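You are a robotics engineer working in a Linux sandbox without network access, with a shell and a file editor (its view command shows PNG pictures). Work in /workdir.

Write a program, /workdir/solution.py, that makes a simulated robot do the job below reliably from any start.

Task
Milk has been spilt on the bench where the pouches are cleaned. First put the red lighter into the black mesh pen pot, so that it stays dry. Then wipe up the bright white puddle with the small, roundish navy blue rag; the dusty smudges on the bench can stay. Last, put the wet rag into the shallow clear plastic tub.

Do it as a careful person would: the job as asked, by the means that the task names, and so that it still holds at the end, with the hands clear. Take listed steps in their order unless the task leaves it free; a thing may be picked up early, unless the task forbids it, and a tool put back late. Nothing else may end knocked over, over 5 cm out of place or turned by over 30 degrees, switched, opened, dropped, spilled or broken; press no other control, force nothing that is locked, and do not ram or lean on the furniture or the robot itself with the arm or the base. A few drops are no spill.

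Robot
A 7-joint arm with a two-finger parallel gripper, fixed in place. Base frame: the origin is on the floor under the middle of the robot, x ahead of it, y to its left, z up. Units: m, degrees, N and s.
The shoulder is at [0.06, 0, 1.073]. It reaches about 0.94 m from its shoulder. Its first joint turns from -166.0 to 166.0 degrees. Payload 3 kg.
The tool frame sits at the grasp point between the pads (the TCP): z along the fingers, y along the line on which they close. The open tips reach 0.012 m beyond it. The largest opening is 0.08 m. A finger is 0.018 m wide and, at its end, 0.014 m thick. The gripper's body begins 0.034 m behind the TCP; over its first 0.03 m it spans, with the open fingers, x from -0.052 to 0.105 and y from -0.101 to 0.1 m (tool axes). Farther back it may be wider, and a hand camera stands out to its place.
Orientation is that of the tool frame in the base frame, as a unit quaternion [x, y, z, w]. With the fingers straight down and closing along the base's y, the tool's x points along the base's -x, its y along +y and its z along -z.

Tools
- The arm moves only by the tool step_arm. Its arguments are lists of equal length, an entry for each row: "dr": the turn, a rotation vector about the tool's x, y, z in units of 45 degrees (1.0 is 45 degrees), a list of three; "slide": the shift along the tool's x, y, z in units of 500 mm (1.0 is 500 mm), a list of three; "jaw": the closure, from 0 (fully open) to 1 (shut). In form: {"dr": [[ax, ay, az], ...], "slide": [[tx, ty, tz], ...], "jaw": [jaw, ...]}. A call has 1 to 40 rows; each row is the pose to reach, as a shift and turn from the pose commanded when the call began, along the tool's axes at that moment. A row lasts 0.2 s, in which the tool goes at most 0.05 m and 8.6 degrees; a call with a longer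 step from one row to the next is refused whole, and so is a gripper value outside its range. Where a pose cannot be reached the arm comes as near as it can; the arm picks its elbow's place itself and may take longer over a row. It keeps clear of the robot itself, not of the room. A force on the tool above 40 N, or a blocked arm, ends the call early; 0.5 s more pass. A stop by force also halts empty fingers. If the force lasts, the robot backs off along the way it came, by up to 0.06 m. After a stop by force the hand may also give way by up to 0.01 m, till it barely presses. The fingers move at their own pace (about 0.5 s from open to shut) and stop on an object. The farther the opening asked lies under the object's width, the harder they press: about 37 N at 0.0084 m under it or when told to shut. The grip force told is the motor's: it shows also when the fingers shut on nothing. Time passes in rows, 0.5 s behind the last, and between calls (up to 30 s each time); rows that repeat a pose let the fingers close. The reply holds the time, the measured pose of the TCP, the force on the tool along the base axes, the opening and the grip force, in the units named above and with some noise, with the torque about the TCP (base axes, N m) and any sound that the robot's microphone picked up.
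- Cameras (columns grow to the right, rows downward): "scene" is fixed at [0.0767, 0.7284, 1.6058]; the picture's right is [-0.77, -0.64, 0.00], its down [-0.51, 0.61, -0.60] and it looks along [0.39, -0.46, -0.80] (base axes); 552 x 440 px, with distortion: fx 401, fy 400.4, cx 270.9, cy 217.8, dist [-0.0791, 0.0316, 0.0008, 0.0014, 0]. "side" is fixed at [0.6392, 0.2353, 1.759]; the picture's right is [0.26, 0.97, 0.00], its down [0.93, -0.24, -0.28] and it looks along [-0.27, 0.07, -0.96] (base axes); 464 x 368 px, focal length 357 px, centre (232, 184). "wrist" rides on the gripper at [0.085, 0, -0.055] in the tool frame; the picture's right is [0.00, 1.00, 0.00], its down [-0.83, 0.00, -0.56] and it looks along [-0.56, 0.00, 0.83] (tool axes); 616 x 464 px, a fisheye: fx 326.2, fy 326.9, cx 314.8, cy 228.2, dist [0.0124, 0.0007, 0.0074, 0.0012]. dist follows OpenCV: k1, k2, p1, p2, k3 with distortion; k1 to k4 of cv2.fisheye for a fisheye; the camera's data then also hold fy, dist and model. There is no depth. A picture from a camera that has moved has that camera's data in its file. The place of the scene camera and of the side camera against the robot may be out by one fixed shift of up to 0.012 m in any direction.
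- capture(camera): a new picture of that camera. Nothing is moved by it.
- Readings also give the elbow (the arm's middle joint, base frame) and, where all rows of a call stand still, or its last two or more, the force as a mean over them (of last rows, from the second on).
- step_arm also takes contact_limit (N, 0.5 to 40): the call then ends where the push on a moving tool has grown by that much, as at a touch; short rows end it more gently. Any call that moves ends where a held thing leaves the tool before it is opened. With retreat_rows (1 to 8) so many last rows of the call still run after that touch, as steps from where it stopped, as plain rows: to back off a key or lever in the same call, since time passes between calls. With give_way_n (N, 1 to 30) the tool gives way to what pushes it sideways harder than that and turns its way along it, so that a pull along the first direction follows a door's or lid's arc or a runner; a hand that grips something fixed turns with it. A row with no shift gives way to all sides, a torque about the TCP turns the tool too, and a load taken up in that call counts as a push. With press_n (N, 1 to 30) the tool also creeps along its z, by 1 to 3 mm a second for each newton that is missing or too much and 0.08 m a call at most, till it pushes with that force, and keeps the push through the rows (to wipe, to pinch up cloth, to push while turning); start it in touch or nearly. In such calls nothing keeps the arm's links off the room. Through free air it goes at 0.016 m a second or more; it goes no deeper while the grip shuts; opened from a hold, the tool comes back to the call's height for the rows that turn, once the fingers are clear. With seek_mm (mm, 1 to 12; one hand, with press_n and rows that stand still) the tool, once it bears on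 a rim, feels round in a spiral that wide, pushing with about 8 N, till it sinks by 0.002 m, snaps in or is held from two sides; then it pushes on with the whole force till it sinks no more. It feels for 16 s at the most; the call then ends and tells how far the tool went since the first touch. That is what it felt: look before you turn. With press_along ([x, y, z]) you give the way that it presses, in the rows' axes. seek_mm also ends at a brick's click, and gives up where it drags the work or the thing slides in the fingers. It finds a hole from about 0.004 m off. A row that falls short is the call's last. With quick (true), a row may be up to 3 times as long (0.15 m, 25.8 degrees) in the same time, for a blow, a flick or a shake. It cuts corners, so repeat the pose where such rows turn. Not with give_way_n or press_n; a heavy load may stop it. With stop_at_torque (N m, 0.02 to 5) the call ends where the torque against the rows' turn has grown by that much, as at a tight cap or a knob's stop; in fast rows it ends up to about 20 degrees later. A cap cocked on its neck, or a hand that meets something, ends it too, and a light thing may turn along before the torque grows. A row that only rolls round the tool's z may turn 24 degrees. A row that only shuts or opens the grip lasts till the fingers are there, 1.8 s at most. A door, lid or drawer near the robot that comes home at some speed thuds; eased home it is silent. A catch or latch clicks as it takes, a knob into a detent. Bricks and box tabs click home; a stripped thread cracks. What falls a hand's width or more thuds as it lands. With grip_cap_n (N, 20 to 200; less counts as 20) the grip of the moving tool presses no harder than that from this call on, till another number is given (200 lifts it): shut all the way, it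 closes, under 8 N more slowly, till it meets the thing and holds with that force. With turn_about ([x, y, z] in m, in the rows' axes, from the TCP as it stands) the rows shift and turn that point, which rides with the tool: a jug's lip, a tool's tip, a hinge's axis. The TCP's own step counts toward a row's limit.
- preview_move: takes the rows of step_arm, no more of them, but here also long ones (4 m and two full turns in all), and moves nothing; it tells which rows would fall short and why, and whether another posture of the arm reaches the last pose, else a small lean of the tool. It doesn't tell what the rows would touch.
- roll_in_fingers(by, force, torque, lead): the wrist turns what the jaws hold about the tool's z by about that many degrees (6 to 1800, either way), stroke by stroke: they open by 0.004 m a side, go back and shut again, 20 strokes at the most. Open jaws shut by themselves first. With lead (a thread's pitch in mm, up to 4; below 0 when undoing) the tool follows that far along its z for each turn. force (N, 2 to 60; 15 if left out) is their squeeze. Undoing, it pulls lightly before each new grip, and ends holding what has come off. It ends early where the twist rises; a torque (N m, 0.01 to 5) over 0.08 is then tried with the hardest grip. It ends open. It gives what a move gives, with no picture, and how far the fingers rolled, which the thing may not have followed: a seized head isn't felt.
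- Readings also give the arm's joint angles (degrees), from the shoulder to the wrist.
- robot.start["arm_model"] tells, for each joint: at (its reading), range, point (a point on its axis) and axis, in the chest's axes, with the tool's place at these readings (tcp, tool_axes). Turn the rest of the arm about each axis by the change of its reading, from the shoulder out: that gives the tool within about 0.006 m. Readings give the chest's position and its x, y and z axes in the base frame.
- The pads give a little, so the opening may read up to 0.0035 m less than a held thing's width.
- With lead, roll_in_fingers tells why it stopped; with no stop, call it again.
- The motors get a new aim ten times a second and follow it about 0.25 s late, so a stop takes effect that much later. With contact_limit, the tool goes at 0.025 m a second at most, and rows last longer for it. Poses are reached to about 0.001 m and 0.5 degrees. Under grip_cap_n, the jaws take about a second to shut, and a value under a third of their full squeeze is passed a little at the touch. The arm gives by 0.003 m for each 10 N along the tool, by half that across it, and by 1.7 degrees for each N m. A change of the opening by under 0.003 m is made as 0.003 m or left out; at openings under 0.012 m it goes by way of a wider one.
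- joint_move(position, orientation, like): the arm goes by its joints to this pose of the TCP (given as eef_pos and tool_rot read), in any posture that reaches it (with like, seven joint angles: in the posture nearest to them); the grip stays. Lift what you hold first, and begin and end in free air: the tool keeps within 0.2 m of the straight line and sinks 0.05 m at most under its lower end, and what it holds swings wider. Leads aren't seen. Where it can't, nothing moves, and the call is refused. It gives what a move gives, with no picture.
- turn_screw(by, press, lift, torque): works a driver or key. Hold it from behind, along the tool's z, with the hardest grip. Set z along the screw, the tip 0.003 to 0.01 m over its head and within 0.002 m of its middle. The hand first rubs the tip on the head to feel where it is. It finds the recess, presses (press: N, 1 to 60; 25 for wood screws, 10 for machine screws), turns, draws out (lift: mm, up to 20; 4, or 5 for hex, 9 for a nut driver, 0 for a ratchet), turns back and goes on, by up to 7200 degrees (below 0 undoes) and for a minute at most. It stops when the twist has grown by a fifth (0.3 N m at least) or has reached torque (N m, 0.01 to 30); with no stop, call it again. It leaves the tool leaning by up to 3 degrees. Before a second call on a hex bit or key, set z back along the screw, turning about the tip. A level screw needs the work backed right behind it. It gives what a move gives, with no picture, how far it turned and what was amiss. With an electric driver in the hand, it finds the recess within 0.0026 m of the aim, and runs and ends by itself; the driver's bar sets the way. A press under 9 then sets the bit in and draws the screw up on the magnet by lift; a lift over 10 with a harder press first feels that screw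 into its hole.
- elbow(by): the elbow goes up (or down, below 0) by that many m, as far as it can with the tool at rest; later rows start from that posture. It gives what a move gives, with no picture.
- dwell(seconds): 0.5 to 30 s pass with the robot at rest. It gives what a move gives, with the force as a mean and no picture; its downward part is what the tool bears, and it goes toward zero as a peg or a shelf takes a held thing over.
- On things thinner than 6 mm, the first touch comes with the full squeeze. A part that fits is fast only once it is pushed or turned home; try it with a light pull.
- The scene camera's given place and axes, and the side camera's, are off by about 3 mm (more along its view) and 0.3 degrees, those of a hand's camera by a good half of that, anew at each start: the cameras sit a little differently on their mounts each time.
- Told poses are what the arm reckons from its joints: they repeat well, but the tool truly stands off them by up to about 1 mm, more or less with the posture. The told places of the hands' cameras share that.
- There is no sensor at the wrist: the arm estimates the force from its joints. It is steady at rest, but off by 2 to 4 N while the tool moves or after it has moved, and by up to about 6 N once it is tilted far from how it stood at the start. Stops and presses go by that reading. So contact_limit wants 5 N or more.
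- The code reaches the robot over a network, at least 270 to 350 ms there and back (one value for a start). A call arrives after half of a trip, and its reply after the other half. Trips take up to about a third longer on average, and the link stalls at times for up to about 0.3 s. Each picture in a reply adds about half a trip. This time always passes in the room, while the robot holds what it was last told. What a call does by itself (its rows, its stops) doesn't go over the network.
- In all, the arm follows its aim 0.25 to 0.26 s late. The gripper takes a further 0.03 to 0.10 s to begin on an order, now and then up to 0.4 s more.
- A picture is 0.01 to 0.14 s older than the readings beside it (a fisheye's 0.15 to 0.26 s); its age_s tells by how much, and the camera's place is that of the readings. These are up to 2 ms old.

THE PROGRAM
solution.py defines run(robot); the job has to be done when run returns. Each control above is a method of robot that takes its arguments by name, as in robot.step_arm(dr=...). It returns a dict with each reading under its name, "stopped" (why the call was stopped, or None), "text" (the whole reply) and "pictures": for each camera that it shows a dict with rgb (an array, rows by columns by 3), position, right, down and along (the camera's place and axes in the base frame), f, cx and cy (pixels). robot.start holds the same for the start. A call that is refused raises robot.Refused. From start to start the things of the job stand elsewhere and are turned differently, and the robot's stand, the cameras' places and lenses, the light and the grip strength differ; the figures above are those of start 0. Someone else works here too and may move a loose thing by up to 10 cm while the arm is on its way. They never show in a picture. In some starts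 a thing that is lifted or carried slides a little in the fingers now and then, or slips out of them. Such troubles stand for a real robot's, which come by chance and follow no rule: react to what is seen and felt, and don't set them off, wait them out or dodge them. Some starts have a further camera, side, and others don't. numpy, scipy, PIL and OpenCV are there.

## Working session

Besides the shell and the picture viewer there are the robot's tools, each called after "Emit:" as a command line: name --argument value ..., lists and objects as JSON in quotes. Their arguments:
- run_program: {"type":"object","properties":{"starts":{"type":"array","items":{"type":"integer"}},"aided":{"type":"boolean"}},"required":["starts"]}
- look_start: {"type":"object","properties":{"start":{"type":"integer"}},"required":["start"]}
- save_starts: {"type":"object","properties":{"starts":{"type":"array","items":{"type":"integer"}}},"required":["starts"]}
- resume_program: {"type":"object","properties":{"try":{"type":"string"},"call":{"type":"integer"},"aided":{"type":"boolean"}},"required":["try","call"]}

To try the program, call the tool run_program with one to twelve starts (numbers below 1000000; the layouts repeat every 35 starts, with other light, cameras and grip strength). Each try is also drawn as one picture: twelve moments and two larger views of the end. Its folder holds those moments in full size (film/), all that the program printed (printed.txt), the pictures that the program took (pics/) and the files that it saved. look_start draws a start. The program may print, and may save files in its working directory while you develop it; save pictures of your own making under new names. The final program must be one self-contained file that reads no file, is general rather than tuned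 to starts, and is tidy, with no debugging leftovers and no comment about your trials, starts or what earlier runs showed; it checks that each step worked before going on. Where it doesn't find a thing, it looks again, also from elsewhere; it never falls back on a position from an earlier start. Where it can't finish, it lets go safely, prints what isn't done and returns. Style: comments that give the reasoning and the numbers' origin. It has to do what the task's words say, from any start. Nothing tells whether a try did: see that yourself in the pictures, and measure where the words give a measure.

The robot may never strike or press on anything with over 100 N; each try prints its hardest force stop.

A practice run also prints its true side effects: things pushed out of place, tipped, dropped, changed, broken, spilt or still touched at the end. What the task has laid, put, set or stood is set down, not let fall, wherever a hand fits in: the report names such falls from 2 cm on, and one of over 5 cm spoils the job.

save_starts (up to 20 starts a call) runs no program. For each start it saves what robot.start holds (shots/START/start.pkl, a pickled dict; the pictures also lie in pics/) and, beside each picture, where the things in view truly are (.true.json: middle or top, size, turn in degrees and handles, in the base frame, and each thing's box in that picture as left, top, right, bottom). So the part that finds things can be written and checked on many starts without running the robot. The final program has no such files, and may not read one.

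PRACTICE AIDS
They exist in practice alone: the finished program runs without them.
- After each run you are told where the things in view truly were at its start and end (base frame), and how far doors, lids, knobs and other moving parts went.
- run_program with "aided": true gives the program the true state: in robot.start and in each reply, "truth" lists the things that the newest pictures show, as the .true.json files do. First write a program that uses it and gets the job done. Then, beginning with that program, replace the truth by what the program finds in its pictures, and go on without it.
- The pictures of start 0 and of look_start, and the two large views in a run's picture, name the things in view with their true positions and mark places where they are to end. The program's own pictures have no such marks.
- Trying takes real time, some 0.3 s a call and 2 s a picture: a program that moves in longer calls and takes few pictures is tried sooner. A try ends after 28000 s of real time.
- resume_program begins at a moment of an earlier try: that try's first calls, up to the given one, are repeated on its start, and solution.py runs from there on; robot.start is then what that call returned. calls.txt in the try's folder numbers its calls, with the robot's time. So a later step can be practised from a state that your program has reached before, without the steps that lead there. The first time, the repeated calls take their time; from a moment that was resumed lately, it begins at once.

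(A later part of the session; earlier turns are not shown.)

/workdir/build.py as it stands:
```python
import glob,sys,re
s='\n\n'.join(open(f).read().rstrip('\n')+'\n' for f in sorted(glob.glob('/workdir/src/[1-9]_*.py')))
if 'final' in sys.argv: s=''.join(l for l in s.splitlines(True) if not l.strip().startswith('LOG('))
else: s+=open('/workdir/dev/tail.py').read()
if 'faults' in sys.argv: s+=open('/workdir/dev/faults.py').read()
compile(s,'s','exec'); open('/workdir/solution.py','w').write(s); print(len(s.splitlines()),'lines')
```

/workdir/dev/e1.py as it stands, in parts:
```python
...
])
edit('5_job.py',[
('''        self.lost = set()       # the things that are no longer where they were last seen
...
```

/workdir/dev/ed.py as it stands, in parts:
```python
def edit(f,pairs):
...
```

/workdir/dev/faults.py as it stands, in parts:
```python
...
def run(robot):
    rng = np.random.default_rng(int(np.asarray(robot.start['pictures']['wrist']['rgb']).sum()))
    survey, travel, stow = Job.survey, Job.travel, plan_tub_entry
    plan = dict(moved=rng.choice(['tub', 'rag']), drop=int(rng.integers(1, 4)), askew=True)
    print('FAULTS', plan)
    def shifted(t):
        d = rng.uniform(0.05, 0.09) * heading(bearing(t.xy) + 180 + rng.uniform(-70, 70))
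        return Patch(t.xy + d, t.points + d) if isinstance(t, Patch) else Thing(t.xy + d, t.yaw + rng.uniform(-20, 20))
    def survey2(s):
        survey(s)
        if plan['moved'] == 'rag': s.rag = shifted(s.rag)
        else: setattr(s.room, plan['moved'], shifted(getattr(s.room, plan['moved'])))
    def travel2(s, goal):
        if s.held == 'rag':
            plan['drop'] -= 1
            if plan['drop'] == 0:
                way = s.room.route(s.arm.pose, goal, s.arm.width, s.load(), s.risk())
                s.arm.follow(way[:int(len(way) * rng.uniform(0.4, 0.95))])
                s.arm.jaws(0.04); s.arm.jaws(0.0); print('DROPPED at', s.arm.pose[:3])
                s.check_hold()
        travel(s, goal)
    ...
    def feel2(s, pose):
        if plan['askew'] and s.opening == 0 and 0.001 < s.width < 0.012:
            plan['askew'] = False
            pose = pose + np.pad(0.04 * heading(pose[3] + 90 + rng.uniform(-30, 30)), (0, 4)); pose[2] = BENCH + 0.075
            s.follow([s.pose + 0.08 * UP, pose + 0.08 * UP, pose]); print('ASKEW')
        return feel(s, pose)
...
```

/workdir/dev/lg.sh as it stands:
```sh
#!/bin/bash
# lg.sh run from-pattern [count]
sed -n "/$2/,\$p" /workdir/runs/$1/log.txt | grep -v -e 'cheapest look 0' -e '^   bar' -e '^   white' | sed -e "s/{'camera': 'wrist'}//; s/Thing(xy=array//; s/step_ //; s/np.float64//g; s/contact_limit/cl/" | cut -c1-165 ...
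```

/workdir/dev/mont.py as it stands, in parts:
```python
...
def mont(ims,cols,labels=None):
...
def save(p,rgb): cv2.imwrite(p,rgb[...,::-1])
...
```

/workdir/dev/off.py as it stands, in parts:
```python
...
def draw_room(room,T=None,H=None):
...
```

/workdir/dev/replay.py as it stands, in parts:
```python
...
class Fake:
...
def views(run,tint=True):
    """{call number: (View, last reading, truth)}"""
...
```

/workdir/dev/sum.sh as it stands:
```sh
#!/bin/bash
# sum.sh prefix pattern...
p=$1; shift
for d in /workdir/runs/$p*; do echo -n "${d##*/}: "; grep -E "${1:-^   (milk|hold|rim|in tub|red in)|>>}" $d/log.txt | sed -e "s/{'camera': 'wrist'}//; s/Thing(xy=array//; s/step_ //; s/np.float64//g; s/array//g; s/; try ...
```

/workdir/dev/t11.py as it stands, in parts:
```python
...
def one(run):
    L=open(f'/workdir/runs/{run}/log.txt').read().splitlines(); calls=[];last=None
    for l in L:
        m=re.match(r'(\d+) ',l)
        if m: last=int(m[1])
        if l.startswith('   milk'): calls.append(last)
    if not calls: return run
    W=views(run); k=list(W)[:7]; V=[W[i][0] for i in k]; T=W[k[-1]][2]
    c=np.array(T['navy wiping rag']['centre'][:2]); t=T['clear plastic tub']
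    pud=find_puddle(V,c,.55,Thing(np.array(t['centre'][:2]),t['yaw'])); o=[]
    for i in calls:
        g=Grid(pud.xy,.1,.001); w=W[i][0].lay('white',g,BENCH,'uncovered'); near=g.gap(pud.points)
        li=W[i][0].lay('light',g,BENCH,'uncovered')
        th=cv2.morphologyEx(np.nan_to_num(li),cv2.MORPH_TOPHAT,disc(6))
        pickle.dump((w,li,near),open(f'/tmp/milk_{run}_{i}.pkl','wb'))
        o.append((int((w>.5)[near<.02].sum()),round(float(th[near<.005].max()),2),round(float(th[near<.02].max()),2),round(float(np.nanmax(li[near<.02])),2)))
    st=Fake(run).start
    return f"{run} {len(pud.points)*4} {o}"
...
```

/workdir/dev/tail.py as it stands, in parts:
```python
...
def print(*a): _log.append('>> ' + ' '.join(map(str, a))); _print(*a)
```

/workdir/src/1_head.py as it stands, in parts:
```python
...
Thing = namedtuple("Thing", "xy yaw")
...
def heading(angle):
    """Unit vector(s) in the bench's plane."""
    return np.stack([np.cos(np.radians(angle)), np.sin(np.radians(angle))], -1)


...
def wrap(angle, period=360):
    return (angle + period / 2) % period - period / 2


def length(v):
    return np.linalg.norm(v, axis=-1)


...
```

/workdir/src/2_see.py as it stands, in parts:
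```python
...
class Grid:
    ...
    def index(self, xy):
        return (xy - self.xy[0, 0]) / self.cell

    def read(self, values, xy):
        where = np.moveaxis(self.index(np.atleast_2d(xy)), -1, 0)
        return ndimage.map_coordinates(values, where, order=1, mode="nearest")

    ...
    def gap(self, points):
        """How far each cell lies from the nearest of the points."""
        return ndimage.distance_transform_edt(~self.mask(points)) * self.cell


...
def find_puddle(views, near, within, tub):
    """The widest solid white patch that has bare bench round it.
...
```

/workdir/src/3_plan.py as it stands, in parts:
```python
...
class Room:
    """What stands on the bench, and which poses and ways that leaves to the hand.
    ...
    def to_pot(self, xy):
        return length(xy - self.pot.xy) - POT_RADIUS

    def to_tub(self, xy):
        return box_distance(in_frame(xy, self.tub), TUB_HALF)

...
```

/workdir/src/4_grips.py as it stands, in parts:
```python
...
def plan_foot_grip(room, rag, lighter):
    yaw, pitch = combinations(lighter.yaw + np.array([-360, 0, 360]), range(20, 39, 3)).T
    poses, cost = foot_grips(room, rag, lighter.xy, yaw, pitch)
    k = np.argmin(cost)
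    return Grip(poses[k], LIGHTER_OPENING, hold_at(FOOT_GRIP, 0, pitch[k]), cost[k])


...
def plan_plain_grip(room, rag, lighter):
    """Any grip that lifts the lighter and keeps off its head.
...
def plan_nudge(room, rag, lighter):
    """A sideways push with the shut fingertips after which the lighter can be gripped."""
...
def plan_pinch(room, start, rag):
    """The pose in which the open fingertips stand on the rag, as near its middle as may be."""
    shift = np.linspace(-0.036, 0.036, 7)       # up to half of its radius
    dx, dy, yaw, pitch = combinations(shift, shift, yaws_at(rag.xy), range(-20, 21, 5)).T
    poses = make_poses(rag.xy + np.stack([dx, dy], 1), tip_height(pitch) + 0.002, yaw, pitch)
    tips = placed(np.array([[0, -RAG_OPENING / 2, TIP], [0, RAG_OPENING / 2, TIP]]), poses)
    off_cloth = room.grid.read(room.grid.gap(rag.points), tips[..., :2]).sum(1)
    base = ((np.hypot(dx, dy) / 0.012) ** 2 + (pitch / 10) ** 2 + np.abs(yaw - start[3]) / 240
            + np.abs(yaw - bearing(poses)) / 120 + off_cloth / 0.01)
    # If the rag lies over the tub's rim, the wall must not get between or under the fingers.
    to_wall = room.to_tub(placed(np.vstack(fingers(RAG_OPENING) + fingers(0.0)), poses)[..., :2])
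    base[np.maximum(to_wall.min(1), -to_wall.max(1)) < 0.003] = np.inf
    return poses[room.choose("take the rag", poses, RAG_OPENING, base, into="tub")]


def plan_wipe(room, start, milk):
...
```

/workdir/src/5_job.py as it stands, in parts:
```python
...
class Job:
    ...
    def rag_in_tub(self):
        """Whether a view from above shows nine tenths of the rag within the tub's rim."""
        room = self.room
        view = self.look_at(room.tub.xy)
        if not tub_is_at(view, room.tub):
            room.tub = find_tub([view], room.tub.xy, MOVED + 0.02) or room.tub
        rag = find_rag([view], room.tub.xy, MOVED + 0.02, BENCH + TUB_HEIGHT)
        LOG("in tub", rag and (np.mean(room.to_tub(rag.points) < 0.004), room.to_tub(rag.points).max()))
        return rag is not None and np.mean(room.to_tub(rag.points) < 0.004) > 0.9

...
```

```bash
cd /workdir/dev && cat > mcl.py <<'EOF'
from replay import *
from multiprocessing import Pool
U=np.array([.79,-.61]); Vv=np.array([.61,.79])
def job(run):
    W=views(run); k=list(W)[:7]; V=[W[i][0] for i in k]; T=W[k[-1]][2]
    c=np.array(T['navy wiping rag']['centre'][:2])
    pot,tub,li,rag=(f(V,c,.55) for f in (find_pot,find_tub,find_lighter,find_rag)); pud=find_puddle(V,c,.55,tub)
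    return Room(V,c,pot,tub,li,pud),rag,T
def one(run):
    room,rag,T=job(run); rng=np.random.default_rng(1); g=room.grid; t0=time.time()
    im=np.ascontiguousarray(cv2.resize(np.rot90(draw_room(room,T),-1),None,fx=3,fy=3,interpolation=0))
    spare=np.min([room.to_milk,room.to_small,room.to_edge,room.to_tall,room.to_pot(g.xy),g.gap(rag.points)],0); n=[0]*4
    while time.time()-t0<230:
        L=Thing(rag.xy+rng.uniform(-.25,-.09)*U+rng.uniform(-.22,-.04)*Vv+rng.uniform(.05,.1)*heading(rng.uniform(0,360)),rng.uniform(-180,180))
        sp=L.xy+np.linspace(-1,1,5)[:,None]*.04*heading(L.yaw)
        if g.read(spare,sp).min()<.022: continue
        f=plan_foot_grip(room,rag,L); k=0
        if f.cost>=7:
            o=plan_plain_grip(room,rag,L); k=1
            if o.cost>4:
                m=plan_nudge(room,rag,L)
                if m.cost<o.cost: o=m; k=2
            if f.cost<=o.cost+5: k=0 if np.isfinite(f.cost) else 3
        n[k]+=1
        if k>=2 or n[k]<15:
            p=(g.index(sp[[0,-1]])[:,::-1]*6+3).astype(int); c=[(0,255,0),(255,255,0),(255,140,0),(255,0,0)][k]
            cv2.line(im,tuple(p[0]),tuple(p[1]),c,1+2*(k==3)); cv2.circle(im,tuple(p[0]),3,c,-1)
    print(run,n)
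    return np.rot90(im)[420:1120,150:900]
with Pool(2) as p: o=p.map(one,sys.argv[1:])
save('a.png',mont([np.ascontiguousarray(i) for i in o],2,sys.argv[1:]))
EOF
timeout 570 python mcl.py 018_start81 018_start80 018_start87 018_start85
```

```text
018_start80 [1243, 871, 285, 36]
018_start87 [1012, 717, 255, 37]
018_start81 [225, 312, 255, 28]
018_start85 [1892, 911, 321, 52]
```

View /workdir/dev/a.png

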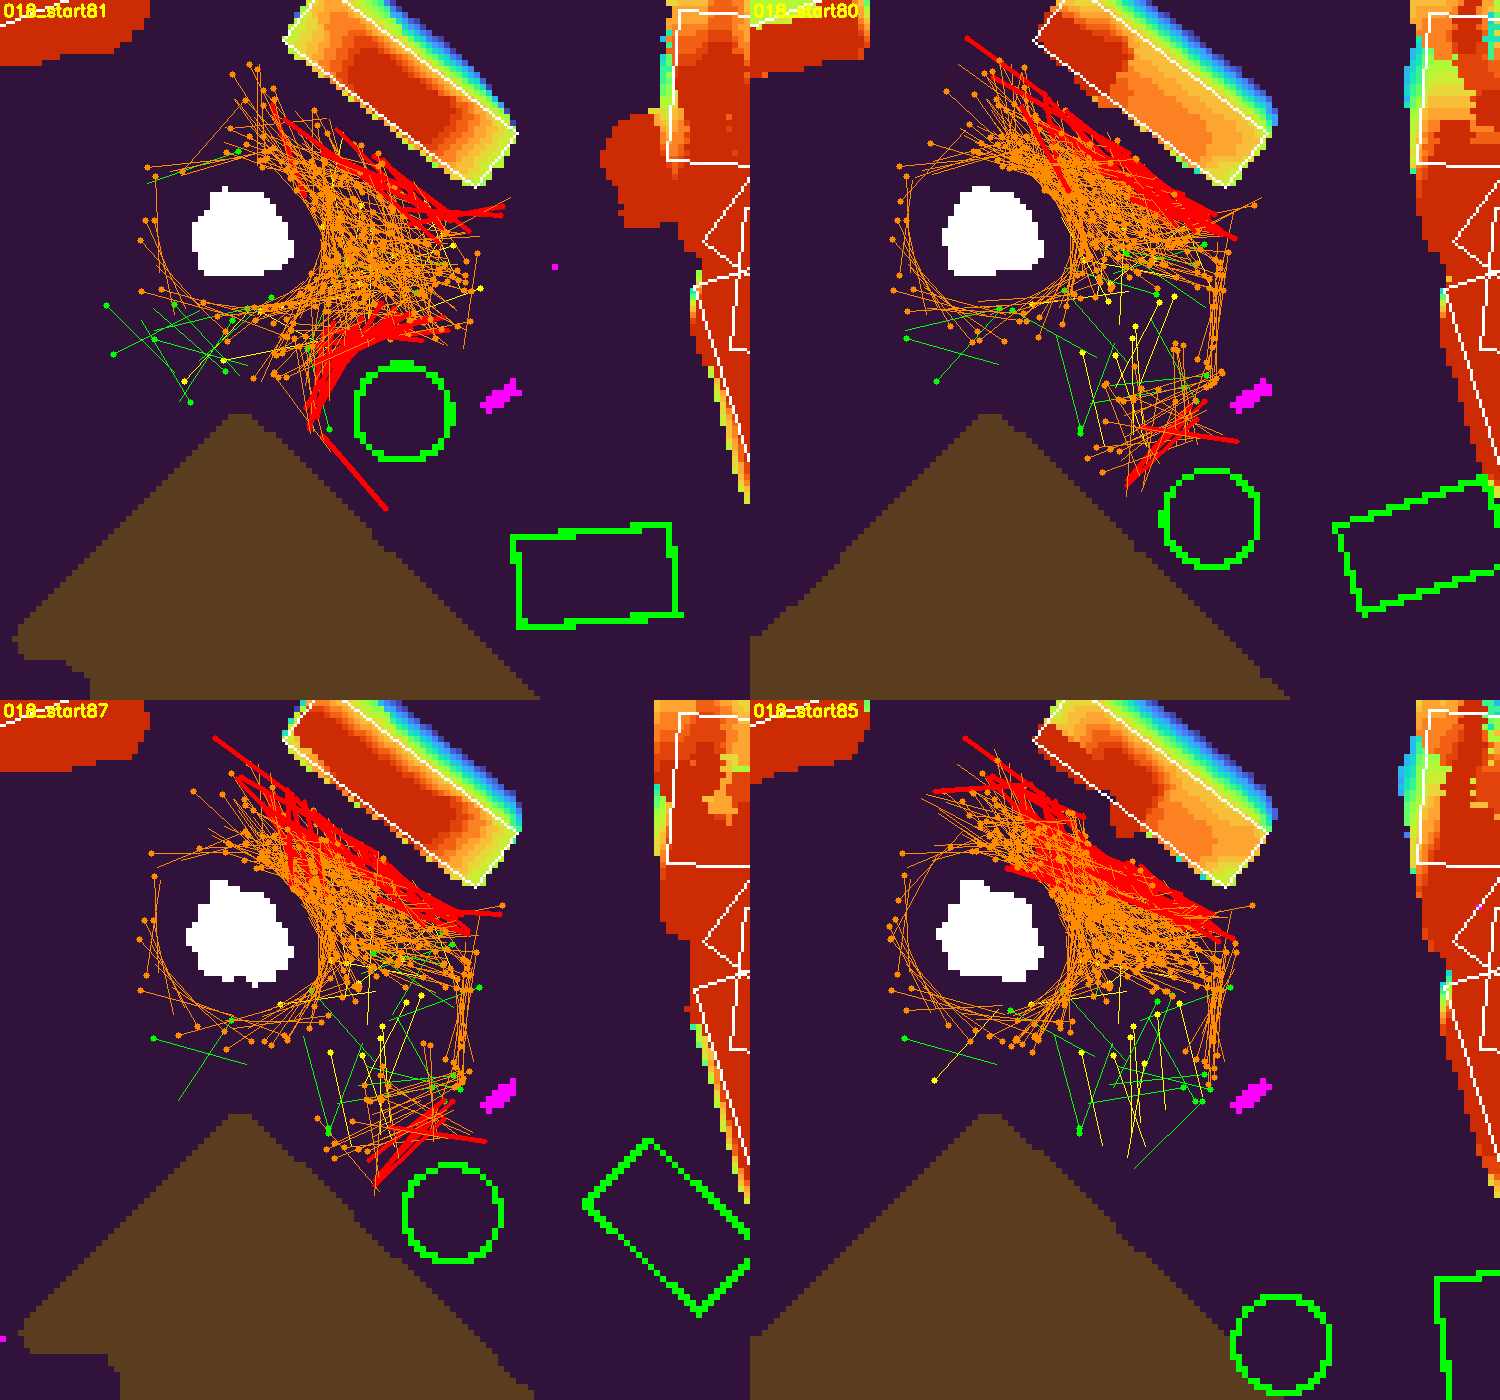

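```bash
cd /workdir/dev && cat > t13.py <<'EOF'
from replay import *
import os
U=np.array([.79,-.61]); Vv=np.array([.61,.79])
for p in sorted(glob.glob('/workdir/runs/0*/rec.pkl')):
    run=p.split('/')[-2]; r=Fake(run); T={}; prev=None; held=False
    for n,k,o in r.calls:
        if not isinstance(o,dict): continue
        if 'grip_width' in o and o['grip_width']<.026: held=True
        if n!='capture': continue
        t={x['name']:x for x in o.get('truth',[])}
        for a in t: T.setdefault(a,t[a])
        if 'gas lighter' in t:
            c=np.array(t['gas lighter']['centre']); 
            if prev is not None and length(c-prev[0])>.02 and c[2]<.78 and not held and 'pen pot' in T:
                rag=np.array(T['navy wiping rag']['centre'][:2]); sp=c[:2]+np.linspace(-1,1,9)[:,None]*.04*heading(t['gas lighter']['yaw'])
                print(run,'moved %.3f turn %.0f pot %.3f pouch %.3f milk %.3f rag %.3f'%(length(c-prev[0]),wrap(t['gas lighter']['yaw']-prev[1]),length(sp-T['pen pot']['centre'][:2]).min()-.04,((rag+[-.24,.219]-sp)@Vv).min(),length(sp-rag-[-.278,.056]).min()-.04,length(sp-rag).min()-.075))
            prev=c,t['gas lighter']['yaw']; held=False
EOF
timeout 500 python t13.py
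```

```text
009_start0 moved 0.064 turn 0 pot 0.184 pouch 0.123 milk 0.023 rag 0.106
009_start0 moved 0.034 turn -13 pot 0.055 pouch 0.026 milk 0.229 rag -0.060
009_start0 moved 0.033 turn -16 pot 0.039 pouch 0.028 milk 0.258 rag -0.048
009_start0 moved 0.035 turn -17 pot 0.028 pouch 0.036 milk 0.279 rag -0.001
009_start0 moved 0.024 turn 1 pot 0.026 pouch 0.042 milk 0.302 rag 0.021
009_start0 moved 0.021 turn 13 pot 0.020 pouch 0.045 milk 0.290 rag -0.007
009_start0 moved 0.021 turn 6 pot 0.015 pouch 0.050 milk 0.268 rag -0.030
009_start51 moved 0.094 turn 6 pot 0.198 pouch 0.170 milk 0.002 rag 0.147
010_start19 moved 0.085 turn -74 pot 0.216 pouch 0.116 milk 0.007 rag 0.142
012_start14 moved 0.085 turn -55 pot 0.167 pouch 0.094 milk 0.023 rag 0.085
012_start2 moved 0.099 turn -24 pot 0.172 pouch 0.151 milk -0.029 rag 0.153
012_start6 moved 0.068 turn 10 pot 0.105 pouch 0.209 milk 0.074 rag 0.146
012_start8 moved 0.057 turn 4 pot 0.369 pouch 0.056 milk 0.060 rag 0.092
014_start13 moved 0.069 turn 28 pot 0.368 pouch 0.119 milk -0.023 rag 0.189
015_start37 moved 0.083 turn -27 pot 0.155 pouch 0.172 milk -0.011 rag 0.156
016_start76 moved 0.082 turn -5 pot 0.155 pouch 0.173 milk 0.003 rag 0.145
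016_start78 moved 0.074 turn 2 pot 0.302 pouch 0.172 milk 0.097 rag 0.114
017_start82 moved 0.054 turn -5 pot 0.169 pouch 0.172 milk 0.038 rag 0.129
018_start53 moved 0.075 turn -18 pot 0.128 pouch 0.115 milk -0.002 rag 0.135
018_start80 moved 0.054 turn -23 pot 0.113 pouch 0.177 milk 0.101 rag 0.111
```

```bash
cd /workdir && for r in 014_start13 015_start37 018_start53; do echo == $r; grep -E 'foot grip|other|capture|>>' runs/$r/log.txt | sed -n '8,22p' | sed 's/np.float64//g; s/array//g' | cut -c1-170; done
```

```text
== 014_start13
   foot grip [ 0.3032  0.6081  0.7764 41.6336 23.      0.    ] 2.8002640592200225
16 capture {'camera': 'wrist'}
>> the lighter is not where it was; trying again
19 capture {'camera': 'wrist'}
21 capture {'camera': 'wrist'}
   foot grip [ 0.2683  0.6826  0.7762 70.201  20.      0.    ] 17.533001372832697
   other Grip(pose=([ 0.2573,  0.6521,  0.7738, 70.201 ,  0.    ,  0.    ]), opening=(0.04), hold=([0.    , 0.    , 0.7738, 0.    , 0.    , 0.    ]), cost=(10.22485207100
23 capture {'camera': 'wrist'}
34 capture {'camera': 'wrist'}
   foot grip [  0.3091   0.5935   0.7768 108.4349  38.       0.    ] 0.22532006271872812
36 capture {'camera': 'wrist'}
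42 capture {'camera': 'wrist'}
49 capture {'camera': 'wrist'}
51 capture {'camera': 'wrist'}
63 capture {'camera': 'wrist'}
== 015_start37
   foot grip [   0.3934    0.562     0.7762 -434.0546   20.        0.    ] inf
   other Grip(pose=([  0.3845,   0.5932,   0.7738, 105.9454,   0.    ,   0.    ]), opening=(0.04), hold=([  0.    ,   0.    ,   0.7738, 180.    ,   0.    ,   0.    ]), co
16 capture {'camera': 'wrist'}
27 capture {'camera': 'wrist'}
   foot grip [  0.3529   0.5654   0.7768 175.4261  38.       0.    ] 0.0
29 capture {'camera': 'wrist'}
>> the lighter is not where it was; trying again
32 capture {'camera': 'wrist'}
34 capture {'camera': 'wrist'}
   foot grip [  0.3046   0.6454   0.7768 149.421   38.       0.    ] 10.224852071005916
   other Grip(pose=([  0.3326,   0.6289,   0.7738, 149.421 ,   0.    ,   0.    ]), opening=(0.04), hold=([0.    , 0.    , 0.7738, 0.    , 0.    , 0.    ]), cost=(10.22485
36 capture {'camera': 'wrist'}
42 capture {'camera': 'wrist'}
49 capture {'camera': 'wrist'}
51 capture {'camera': 'wrist'}
== 018_start53
   foot grip [  0.3616   0.5385   0.7768 136.7357  38.       0.    ] 0.0
16 capture {'camera': 'wrist'}
>> the lighter is not where it was; trying again
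19 capture {'camera': 'wrist'}
21 capture {'camera': 'wrist'}
   foot grip [   0.3496    0.6155    0.7762 -240.8519   20.        0.    ] inf
   other Grip(pose=([  0.3654,   0.5871,   0.7738, 119.1481,   0.    ,   0.    ]), opening=(0.04), hold=([0.    , 0.    , 0.7738, 0.    , 0.    , 0.    ]), cost=(10.29052
23 capture {'camera': 'wrist'}
34 capture {'camera': 'wrist'}
   foot grip [  0.3312   0.4982   0.7768 177.7974  38.       0.    ] 0.0
36 capture {'camera': 'wrist'}
42 capture {'camera': 'wrist'}
49 capture {'camera': 'wrist'}
51 capture {'camera': 'wrist'}
63 capture {'camera': 'wrist'}
```

```bash
cd /workdir && sed -i "s/rng.choice(\['tub', 'rag'\])/rng.choice(['tub', 'rag', 'pot'])/; s/rng.uniform(0.4, 0.95))\])/rng.uniform(0.4, 0.95))], 0.03)/; s/pose + 0.08 \* UP, pose\])/pose + 0.08 * UP, pose], 0.03)/" dev/faults.py && grep -n follow dev/faults.py && python build.py faults
```

```text
21:                s.arm.follow(way[:int(len(way) * rng.uniform(0.4, 0.95))], 0.03)
30:            s.follow([s.pose + 0.08 * UP, pose + 0.08 * UP, pose], 0.03); print('ASKEW')
1684 lines
```

Emit:
run_program --starts '[78,106,109,111,117,119]' --aided true

```text
start 78: the program ran to its end; ended at 269 s after 117 calls; force stops 0; side effects: none; picture: runs/019_start78/film.png
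truly, at the start (base frame, m): gas lighter middle [0.357, 0.576, 0.766], turned -126.0 degrees; pen pot middle [0.588, 0.242, 0.809], turned -68.0 degrees; navy wiping rag middle [0.56, 0.578, 0.761], its own corners [[0.496, 0.542, 0.761], [0.539, 0.504, 0.761], [0.638, 0.567, 0.761], [0.559, 0.654, 0.761]], 100% lying open; clear plastic tub middle [0.752, 0.282, 0.782], turned 48.0 degrees; tailor's chalk middle [0.5, 0.5, 0.763], turned 35.0 degrees; black-lined red pouch middle [0.415, 0.759, 0.828]
truly, at the end (base frame, m): gas lighter middle [0.591, 0.216, 0.795], turned 179.0 degrees; pen pot middle [0.591, 0.217, 0.809], turned -77.0 degrees; navy wiping rag middle [0.755, 0.289, 0.776], its own corners [[0.771, 0.251, 0.765], [0.754, 0.295, 0.766], [0.808, 0.324, 0.765], [0.761, 0.308, 0.765]], 39% lying open; clear plastic tub middle [0.757, 0.287, 0.782], turned 49.0 degrees; wooden toggle middle [0.778, 0.141, 0.762], turned -45.0 degrees; small toothbrush for seams middle [0.763, 0.1, 0.764], turned -45.0 degrees; slim red pouch middle [0.848, 0.435, 0.818]; deep teal pouch middle [0.753, 0.517, 0.87]; slim red pouch middle [0.848, 0.435, 0.779]; shallow teal pouch middle [0.791, 0.591, 0.82]; tape dispenser middle [1.057, 0.062, 0.805], turned -45.0 degrees; slim red pouch middle [0.78, 0.62, 0.778]; tailor's chalk middle [0.5, 0.5, 0.763], turned 35.0 degrees
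truly, parts that move: spray trigger turns from 0 (shut) to 20 (open) degrees: -0 at the start, -0 to -0 on the way, -0 at the end; lighter key slides from 0 (shut) to 5 (open) mm: -0 at the start, -0 to -0 on the way, -0 at the end
FAULTS {'moved': np.str_('pot'), 'drop': 1, 'askew': True}
the lighter is not to be seen where it was; trying again
the pot is not to be seen where it was; trying again
DROPPED at [0.4798 0.5724 0.8916]
the rag is not in the fingers; trying again
ASKEW
the rag does not lie within the tub; trying again
the rag is not in the fingers; trying again
The lighter is in the pot, the milk is wiped up and the rag is in the tub.

start 106: the program ran to its end; ended at 156 s after 58 calls; force stops 0; side effects: none; picture: runs/019_start106/film.png
truly, at the start (base frame, m): gas lighter middle [0.198, 0.526, 0.766], turned -22.0 degrees; pen pot middle [0.376, 0.417, 0.809], turned -162.0 degrees; navy wiping rag middle [0.525, 0.543, 0.761], its own corners [[0.46, 0.506, 0.761], [0.504, 0.468, 0.761], [0.603, 0.532, 0.761], [0.524, 0.618, 0.761]], 100% lying open; clear plastic tub middle [0.633, 0.292, 0.782], turned -91.0 degrees; tailor's chalk middle [0.464, 0.465, 0.763], turned 35.0 degrees; lighter key middle [0.162, 0.534, 0.766], slid to -0.0 (shut 0.0, open 0.005); black-lined red pouch middle [0.38, 0.723, 0.828]; deep teal pouch middle [0.718, 0.481, 0.87]
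truly, at the end (base frame, m): gas lighter middle [0.373, 0.417, 0.796], turned 110.0 degrees; pen pot middle [0.376, 0.417, 0.809], turned -162.0 degrees; navy wiping rag middle [0.635, 0.302, 0.783], its own corners [[0.673, 0.252, 0.802], [0.643, 0.271, 0.765], [0.634, 0.37, 0.809], [0.62, 0.315, 0.765]], 46% lying open; clear plastic tub middle [0.633, 0.292, 0.782], turned -91.0 degrees; deep teal pouch middle [0.718, 0.481, 0.87]; slim red pouch middle [0.813, 0.399, 0.818]; tailor's chalk middle [0.464, 0.465, 0.763], turned 35.0 degrees; lighter key middle [0.387, 0.395, 0.771], slid to -0.0 (shut 0.0, open 0.005); slim red pouch middle [0.813, 0.399, 0.779]; shallow teal pouch middle [0.755, 0.555, 0.82]; wooden toggle middle [0.742, 0.106, 0.762], turned -45.0 degrees; small toothbrush for seams middle [0.728, 0.064, 0.764], turned -45.0 degrees; slim red pouch middle [0.745, 0.584, 0.778]
truly, parts that move: lighter key slides from 0 (shut) to 5 (open) mm: -0 at the start, -0 to -0 on the way, -0 at the end; spray trigger turns from 0 (shut) to 20 (open) degrees: -0 at the start, -0 to -0 on the way, -0 at the end
FAULTS {'moved': np.str_('rag'), 'drop': 3, 'askew': True}
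the rag is not to be seen where it was; trying again
DROPPED at [0.6309 0.2921 0.9543]
the rag is not in the fingers; trying again
The lighter is in the pot, the milk is wiped up and the rag is in the tub.

start 109: the program ran to its end; ended at 279 s after 120 calls; force stops 1, the hardest at 40 N; side effects: none; picture: runs/019_start109/film.png
truly, at the start (base frame, m): gas lighter middle [0.432, 0.654, 0.766], turned 79.0 degrees; pen pot middle [0.524, 0.469, 0.809], turned 136.0 degrees; navy wiping rag middle [0.56, 0.649, 0.761], its own corners [[0.495, 0.613, 0.761], [0.539, 0.575, 0.761], [0.638, 0.638, 0.761], [0.559, 0.725, 0.761]], 100% lying open; clear plastic tub middle [0.68, 0.338, 0.782], turned -110.0 degrees
truly, at the end (base frame, m): gas lighter middle [0.517, 0.467, 0.801], turned -164.0 degrees; pen pot middle [0.524, 0.469, 0.809], turned 136.0 degrees; navy wiping rag middle [0.647, 0.333, 0.79], its own corners [[0.62, 0.285, 0.779], [0.601, 0.296, 0.785], [0.683, 0.342, 0.77], [0.661, 0.355, 0.772]], 34% lying open; clear plastic tub middle [0.68, 0.338, 0.782], turned -110.0 degrees; wooden toggle middle [0.778, 0.212, 0.762], turned -45.0 degrees; small toothbrush for seams middle [0.763, 0.171, 0.764], turned -45.0 degrees; slim red pouch middle [0.848, 0.506, 0.818]; deep teal pouch middle [0.753, 0.588, 0.87]; slim red pouch middle [0.848, 0.506, 0.779]; shallow teal pouch middle [0.79, 0.662, 0.82]; tailor's chalk middle [0.5, 0.571, 0.763], turned 35.0 degrees; tape dispenser middle [1.057, 0.133, 0.805], turned -45.0 degrees
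truly, parts that move: lighter key slides from 0 (shut) to 5 (open) mm: -0 at the start, -0 to -0 on the way, -0 at the end; spray trigger turns from 0 (shut) to 20 (open) degrees: -0 at the start, -0 to -0 on the way, -0 at the end
FAULTS {'moved': np.str_('tub'), 'drop': 2, 'askew': True}
the lighter is not to be seen where it was; trying again
DROPPED at [0.1654 0.7252 0.8842]
the rag is not in the fingers; trying again
the tub is not to be seen where it was; trying again
ASKEW
the rag does not lie within the tub; trying again
the rag is not to be seen where it was; trying again
the rag is not in the fingers; trying again
The lighter is in the pot, the milk is wiped up and the rag is in the tub.

start 111: the program ran to its end; ended at 251 s after 103 calls; force stops 0; side effects: none; picture: runs/019_start111/film.png
truly, at the start (base frame, m): gas lighter middle [0.445, 0.537, 0.766], turned 162.0 degrees; pen pot middle [0.503, 0.39, 0.809], turned 53.0 degrees; navy wiping rag middle [0.631, 0.578, 0.761], its own corners [[0.566, 0.542, 0.761], [0.61, 0.504, 0.761], [0.709, 0.567, 0.761], [0.63, 0.654, 0.761]], 100% lying open; clear plastic tub middle [0.698, 0.306, 0.782], turned 26.0 degrees
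truly, at the end (base frame, m): gas lighter middle [0.494, 0.396, 0.803], turned 167.0 degrees; pen pot middle [0.503, 0.39, 0.809], turned 53.0 degrees; navy wiping rag middle [0.675, 0.295, 0.781], its own corners [[0.722, 0.285, 0.765], [0.691, 0.321, 0.765], [0.681, 0.323, 0.765], [0.686, 0.3, 0.765]], 31% lying open; clear plastic tub middle [0.698, 0.306, 0.782], turned 26.0 degrees; deep teal pouch middle [0.824, 0.517, 0.87]; wooden toggle middle [0.849, 0.141, 0.762], turned -45.0 degrees; slim red pouch middle [0.919, 0.435, 0.818]; small toothbrush for seams middle [0.834, 0.1, 0.764], turned -45.0 degrees; slim red pouch middle [0.919, 0.435, 0.779]; tailor's chalk middle [0.571, 0.5, 0.763], turned 35.0 degrees; shallow teal pouch middle [0.861, 0.591, 0.82]; slim red pouch middle [0.851, 0.62, 0.778]
truly, parts that move: lighter key slides from 0 (shut) to 5 (open) mm: -0 at the start, -0 to -0 on the way, -0 at the end; spray trigger turns from 0 (shut) to 20 (open) degrees: -0 at the start, -0 to -0 on the way, -0 at the end
FAULTS {'moved': np.str_('rag'), 'drop': 2, 'askew': True}
the rag is not to be seen where it was; trying again
DROPPED at [0.2405 0.6713 0.8839]
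the rag is not in the fingers; trying again
ASKEW
the rag does not lie within the tub; trying again
The lighter is in the pot, the milk is wiped up and the rag is in the tub.

start 117: the program ran to its end; ended at 267 s after 104 calls; force stops 0; side effects: none; picture: runs/019_start117/film.png
truly, at the start (base frame, m): gas lighter middle [0.407, 0.595, 0.766], turned -180.0 degrees; pen pot middle [0.55, 0.447, 0.809], turned 112.0 degrees; navy wiping rag middle [0.595, 0.614, 0.761], its own corners [[0.531, 0.577, 0.761], [0.574, 0.539, 0.761], [0.673, 0.602, 0.761], [0.594, 0.689, 0.761]], 100% lying open; clear plastic tub middle [0.697, 0.254, 0.782], turned 59.0 degrees
truly, at the end (base frame, m): gas lighter middle [0.541, 0.444, 0.802], turned -168.0 degrees; pen pot middle [0.55, 0.447, 0.809], turned 112.0 degrees; navy wiping rag middle [0.694, 0.25, 0.782], its own corners [[0.72, 0.226, 0.765], [0.719, 0.268, 0.779], [0.669, 0.273, 0.765], [0.694, 0.291, 0.765]], 28% lying open; clear plastic tub middle [0.697, 0.254, 0.782], turned 59.0 degrees; wooden toggle middle [0.813, 0.177, 0.762], turned -45.0 degrees; deep teal pouch middle [0.789, 0.552, 0.87]; small toothbrush for seams middle [0.798, 0.135, 0.764], turned -45.0 degrees; slim red pouch middle [0.884, 0.47, 0.818]; slim red pouch middle [0.884, 0.47, 0.779]; tailor's chalk middle [0.535, 0.535, 0.763], turned 35.0 degrees; shallow teal pouch middle [0.826, 0.626, 0.82]; slim red pouch middle [0.816, 0.655, 0.778]
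truly, parts that move: lighter key slides from 0 (shut) to 5 (open) mm: -0 at the start, -0 to -0 on the way, -0 at the end; spray trigger turns from 0 (shut) to 20 (open) degrees: -0 at the start, -0 to -0 on the way, -0 at the end
FAULTS {'moved': np.str_('rag'), 'drop': 1, 'askew': True}
the rag is not to be seen where it was; trying again
DROPPED at [0.4802 0.6389 1.0327]
the rag is not in the fingers; trying again
some milk is left; trying again
ASKEW
the rag does not lie within the tub; trying again
The lighter is in the pot, the milk is wiped up and the rag is in the tub.

start 119: the program ran to its end; ended at 256 s after 101 calls; force stops 0; side effects: none; picture: runs/019_start119/film.png
truly, at the start (base frame, m): gas lighter middle [0.337, 0.489, 0.766], turned -161.0 degrees; pen pot middle [0.428, 0.338, 0.809], turned 122.0 degrees; navy wiping rag middle [0.56, 0.508, 0.761], its own corners [[0.495, 0.471, 0.761], [0.539, 0.433, 0.761], [0.638, 0.497, 0.761], [0.559, 0.583, 0.761]], 100% lying open; clear plastic tub middle [0.639, 0.317, 0.782], turned -5.0 degrees
truly, at the end (base frame, m): gas lighter middle [0.419, 0.335, 0.802], turned -169.0 degrees; pen pot middle [0.428, 0.338, 0.809], turned 122.0 degrees; navy wiping rag middle [0.644, 0.31, 0.773], its own corners [[0.597, 0.354, 0.772], [0.602, 0.313, 0.773], [0.66, 0.292, 0.765], [0.67, 0.305, 0.765]], 37% lying open; clear plastic tub middle [0.639, 0.317, 0.782], turned -5.0 degrees; deep teal pouch middle [0.753, 0.446, 0.87]; slim red pouch middle [0.848, 0.364, 0.818]; slim red pouch middle [0.848, 0.364, 0.779]; tailor's chalk middle [0.5, 0.429, 0.763], turned 35.0 degrees; lighter key middle [0.435, 0.344, 0.771], slid to -0.0 (shut 0.0, open 0.005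); wooden toggle middle [0.778, 0.071, 0.762], turned -45.0 degrees; shallow teal pouch middle [0.791, 0.52, 0.82]; small toothbrush for seams middle [0.763, 0.029, 0.764], turned -45.0 degrees; slim red pouch middle [0.78, 0.549, 0.778]
truly, parts that move: spray trigger turns from 0 (shut) to 20 (open) degrees: -0 at the start, -0 to -0 on the way, -0 at the end; lighter key slides from 0 (shut) to 5 (open) mm: -0 at the start, -0 to -0 on the way, -0 at the end
FAULTS {'moved': np.str_('tub'), 'drop': 2, 'askew': True}
DROPPED at [0.2183 0.6127 0.8726]
the rag is not in the fingers; trying again
the tub is not to be seen where it was; trying again
ASKEW
the rag does not lie within the tub; trying again
The lighter is in the pot, the milk is wiped up and the rag is in the tub.
```

```bash
cd /workdir && dev/lg.sh 019_start109 ASKEW 70 | cut -c1-150; grep -n -B3 -A1 -i 'force' runs/019_start109/log.txt | cut -c1-220 | head -12
```

```text
>> ASKEW
92 1 {'cl': 6} t227.2 p[0.6386, 0.3408, 0.8348] F[-0.4, -0.4, -0.4] w0.0055/21.2 q[23, 39, 8, 98, -7, 43, -35]  
93 1  t228.7 p[0.6385, 0.3408, 0.8347] F[-0.4, -0.4, -0.2] w0.0115/0.0 q[23, 39, 8, 98, -7, 43, -35]  
94 1  t229.9 p[0.6385, 0.3408, 0.8347] F[-0.5, -0.4, -0.1] w0.0274/0.0 q[23, 39, 8, 98, -7, 43, -35]  
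95 3  t231.3 p[0.6383, 0.3408, 0.8747] F[-0.4, -0.1, 0.8] w0.0274/0.1 q[23, 35, 9, 98, -7, 47, -36]  
   route 0.0 0.0 0.04685272989025586
96 13  t234.8 p[0.6677, 0.3833, 0.9305] F[-1.2, -1.0, -0.3] w0.0274/0.1 q[37, 48, 4, 67, -30, 81, -55]  
97 1  t236.0 p[0.6677, 0.3833, 0.9303] F[-1.2, -0.9, -0.4] w0.0795/0.1 q[37, 48, 4, 67, -30, 81, -55]  
98 capture 
   tub at [ 0.    -0.001] 0.5941500663757324
   in tub ((0.7381489841986456), (0.01683978966751671))
>> the rag does not lie within the tub; trying again
   route 0.0 0.0 0.04699859748467727
99 6  t238.8 p[0.6677, 0.3833, 0.9303] F[-1.2, -1.0, -0.4] w0.0795/0.1 q[37, 48, 4, 67, -30, 81, -55]  
100 capture 
   tub at [ 0.    -0.001] 0.5951688289642334
   in tub ((0.7381489841986456), (0.01683978966751671))
   route 0.0 0.0 0.04100713982131305
101 7  t241.9 p[0.6258, 0.385, 0.9296] F[-0.3, -1.4, 0.1] w0.0795/0.1 q[37, 41, 5, 80, -31, 76, -52]  
102 capture 
   cheapest take the rag 7.523552840319068 413 9261
   route 0.0 0.0 0.032816679458201554
103 26  t248.9 p[0.6203, 0.3448, 0.8449] F[-0.9, 0.1, -0.1] w0.0475/0.1 q[41, 35, -10, 105, 3, 37, 45]  
104 capture 
   pot ([0.6912, 0.4231]), yaw=0.0) 0.09359888732433319
   rag [0.6441 0.3452] [0.6689 0.3129] [  0.6201   0.3452   0.7747 -14.4186  -5.       0.    ]
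>> the rag is not to be seen where it was; trying again
   route 0.0 0.0 0.038741196722738354
105 13  t253.1 p[0.7109, 0.3045, 0.9296] F[0.5, 1.4, 0.1] w0.0475/0.0 q[20, 48, -3, 67, 30, 80, 55]  
106 1  t254.3 p[0.7109, 0.3046, 0.9297] F[0.6, 1.4, 0.0] w0.0795/0.1 q[20, 48, -3, 67, 30, 80, 55]  
107 capture 
   tub at [ 0.002 -0.001] 0.5730901956558228
   in tub ((0.7949886104783599), (0.014528565379989401))
   route 0.0 0.0 0.10126904930072628
108 7  t257.4 p[0.6766, 0.3132, 0.9301] F[0.6, 0.8, -0.8] w0.0795/0.1 q[22, 42, -2, 78, 29, 76, 53]  
109 capture 
   cheapest take the rag 7.8585475254075075 363 9261
   route 0.0 0.0 0.03610107790753894
110 14  t261.9 p[0.6221, 0.3565, 0.8445] F[-0.1, -0.7, 0.5] w0.0475/0.1 q[45, 36, -13, 106, -1, 32, 50]  
111 capture 
   pot ([0.6342, 0.3541]), yaw=0.0) 0.14911286532878876
   rag [0.6459 0.3449] [0.677  0.3094] [  0.6219   0.3569   0.7754 -14.5198 -10.       0.    ]
112 4  t264.1 p[0.6224, 0.3566, 0.7909] F[-0.9, -0.7, 0.7] w0.0475/0.1 q[44, 42, -11, 104, 0, 28, 50]  
113 3 {'cl': 6} t265.5 p[0.6215, 0.3567, 0.778] F[-1.1, -0.2, 0.3] w0.0475/0.1 q[44, 43, -11, 104, 0, 26, 51]  
114 5 {'press_n': 6} t267.3 p[0.6217, 0.3577, 0.7733] F[-1.7, -0.1, 5.2] w0.0475/0.0 q[44, 44, -12, 104, 0, 26, 51]  
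115 2 {'press_n': 6} t268.4 p[0.6219, 0.3579, 0.7733] F[-1.7, -1.0, 1.3] w0.0202/0.2 q[44, 44, -11, 104, 0, 26, 51] stopped in row 1: the force on the
116 9  t271.0 p[0.6219, 0.358, 0.9019] F[-1.8, -0.1, -0.1] w0.0/24.3 q[46, 30, -13, 106, -2, 38, 51]  
>> the rag is not in the fingers; trying again
   route 0.0 0.0 0.053465067931650255
117 14  t274.7 p[0.7106, 0.3053, 0.9304] F[0.8, 1.4, 0.1] w0.0/24.8 q[21, 48, -4, 67, 30, 81, 55]  
118 1  t276.1 p[0.7107, 0.3053, 0.9305] F[0.8, 1.4, 0.0] w0.0795/0.0 q[21, 48, -4, 67, 30, 81, 55]  
119 capture 
   tub at [ 0.002 -0.001] 0.6973208785057068
   in tub ((0.915068493150685), (0.0114400308097422))
>> The lighter is in the pot, the milk is wiped up and the rag is in the tub.
120 6  t278.8 p[0.7106, 0.3054, 1.0088] F[2.1, 1.0, -0.3] w0.0795/0.1 q[20, 45, -4, 62, 29, 88, 59]  
51-20 step_ 3  t47.2 p[0.43, 0.6532, 0.7991] F[0.1, 0.4, -0.4] w0.0221/33.4 q[58, 57, 4, 71, -4, 53, -17]  
52-   route 0.0 0.0 0.028282198351063468
53-21 step_ 18  t51.7 p[0.4005, 0.6225, 0.7982] F[-0.4, 1.0, -0.7] w0.0221/33.3 q[48, 50, 17, 86, -18, 46, -84]  
54:22 step_ 5 {'contact_limit': 6} t53.8 p[0.4013, 0.6239, 0.7757] F[-0.3, 0.8, 0.3] w0.0221/33.4 q[48, 53, 16, 84, -19, 45, -84] stopped in row 5: the force on the tool changed by as much as was asked; the commanded pos
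55-23 step_ 3  t55.4 p[0.4007, 0.623, 0.7756] F[-0.1, 1.1, -0.2] w0.04/0.1 q[48, 53, 16, 85, -19, 45, -84]  
--
233-112 step_ 4  t264.1 p[0.6224, 0.3566, 0.7909] F[-0.9, -0.7, 0.7] w0.0475/0.1 q[44, 42, -11, 104, 0, 28, 50]  
234-113 step_ 3 {'contact_limit': 6} t265.5 p[0.6215, 0.3567, 0.778] F[-1.1, -0.2, 0.3] w0.0475/0.1 q[44, 43, -11, 104, 0, 26, 51]  
235-114 step_ 5 {'press_n': 6} t267.3 p[0.6217, 0.3577, 0.7733] F[-1.7, -0.1, 5.2] w0.0475/0.0 q[44, 44, -12, 104, 0, 26, 51]  
236:115 step_ 2 {'press_n': 6} t268.4 p[0.6219, 0.3579, 0.7733] F[-1.7, -1.0, 1.3] w0.0202/0.2 q[44, 44, -11, 104, 0, 26, 51] stopped in row 1: the force on the tool passed its limit at 40 N (the readings are from after 
237-116 step_ 9  t271.0 p[0.6219, 0.358, 0.9019] F[-1.8, -0.1, -0.1] w0.0/24.3 q[46, 30, -13, 106, -2, 38, 51]  
```

View /workdir/runs/019_start109/film.png

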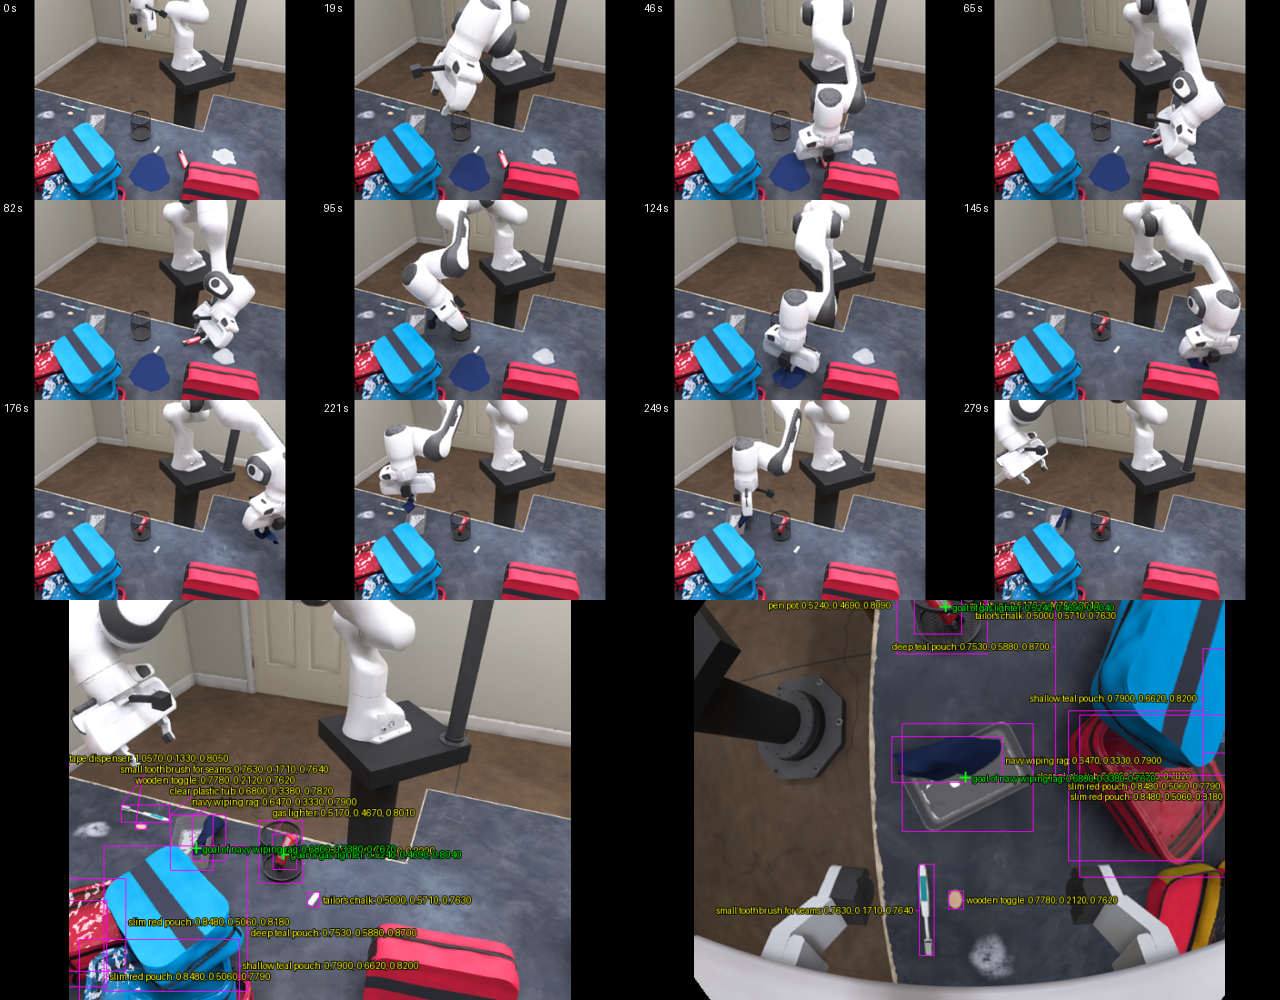

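```bash
cd /workdir && dev/sum.sh 01 '^   (in tub)' | awk -F: '{print $2}' | tr ';' '\n' | grep tub | sort | uniq -c | sort -k4 | head -40; cd dev; cat > e5.py <<'EOF'
from ed import edit
edit('4_grips.py',[('''    base[np.maximum(to_wall.min(1), -to_wall.max(1)) < 0.003] = np.inf
''','''    base[np.maximum(to_wall.min(1), -to_wall.max(1)) < 0.003] = np.inf
    # It is then best taken on the side of the wall where more of it lies.
    base += 8 * np.abs((to_wall[:, 0] < 0) - np.mean(room.to_tub(rag.points) < 0))
''')])
edit('5_job.py',[('''        """Whether a view from above shows nine tenths of the rag within the tub's rim."""
''','''        """Whether a view from above shows the rag within the tub's rim, but for a tip at most.

        What hangs down outside shows only as a narrow strip, so no more than 3 % may stick out.
        """
'''),("< 0.004) > 0.9","< 0.004) > 0.97")])
EOF
python e5.py; cd ..; python build.py faults
```

```text
      1   in tub ((0.049), (0.057))
      1   in tub ((0.060), (0.036))
      1  in tub ((0.060), (0.036))
      1   in tub ((0.065), (0.043))
      1  in tub ((0.066), (0.043))
      1  in tub ((0.086), (0.040))
      1   in tub ((0.087), (0.040))
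      1  in tub ((0.089), (0.040))
      1  in tub ((0.096), (0.053))
      1   in tub ((0.134), (0.038))
      1  in tub ((0.142), (0.038))
      1   in tub ((0.693), (0.031))
      1  in tub ((0.694), (0.031))
      1  in tub ((0.722), (0.028))
      1   in tub ((0.738), (0.016))
      1  in tub ((0.738), (0.016))
      1  in tub ((0.759), (0.018))
      1   in tub ((0.761), (0.018))
      1  in tub ((0.794), (0.014))
      1   in tub ((0.795), (0.024))
      1  in tub ((0.797), (0.024))
      1  in tub ((0.812), (0.013))
      1   in tub ((0.813), (0.015))
      2  in tub ((0.814), (0.013))
      1  in tub ((0.815), (0.013))
      1  in tub ((0.824), (0.013))
      1   in tub ((0.830), (0.021))
      1  in tub ((0.831), (0.021))
      1  in tub ((0.915), (0.011))
      1   in tub ((0.953), (0.013))
      1   in tub ((0.964), (0.007))
      1  in tub ((0.993), (0.004))
      1   in tub ((0.996), (0.004))
      1   in tub ((1.0), (-0.000))
      1  in tub ((1.0), (-0.001))
      2   in tub ((1.0), (-0.001))
      1   in tub ((1.0), (-0.002))
      1   in tub ((1.0), (-0.003))
      6   in tub ((1.0), (-0.004))
      8   in tub ((1.0), (-0.005))
1689 linesgrep: /workdir/runs/013_start5/log.txt: No such file or directory
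```

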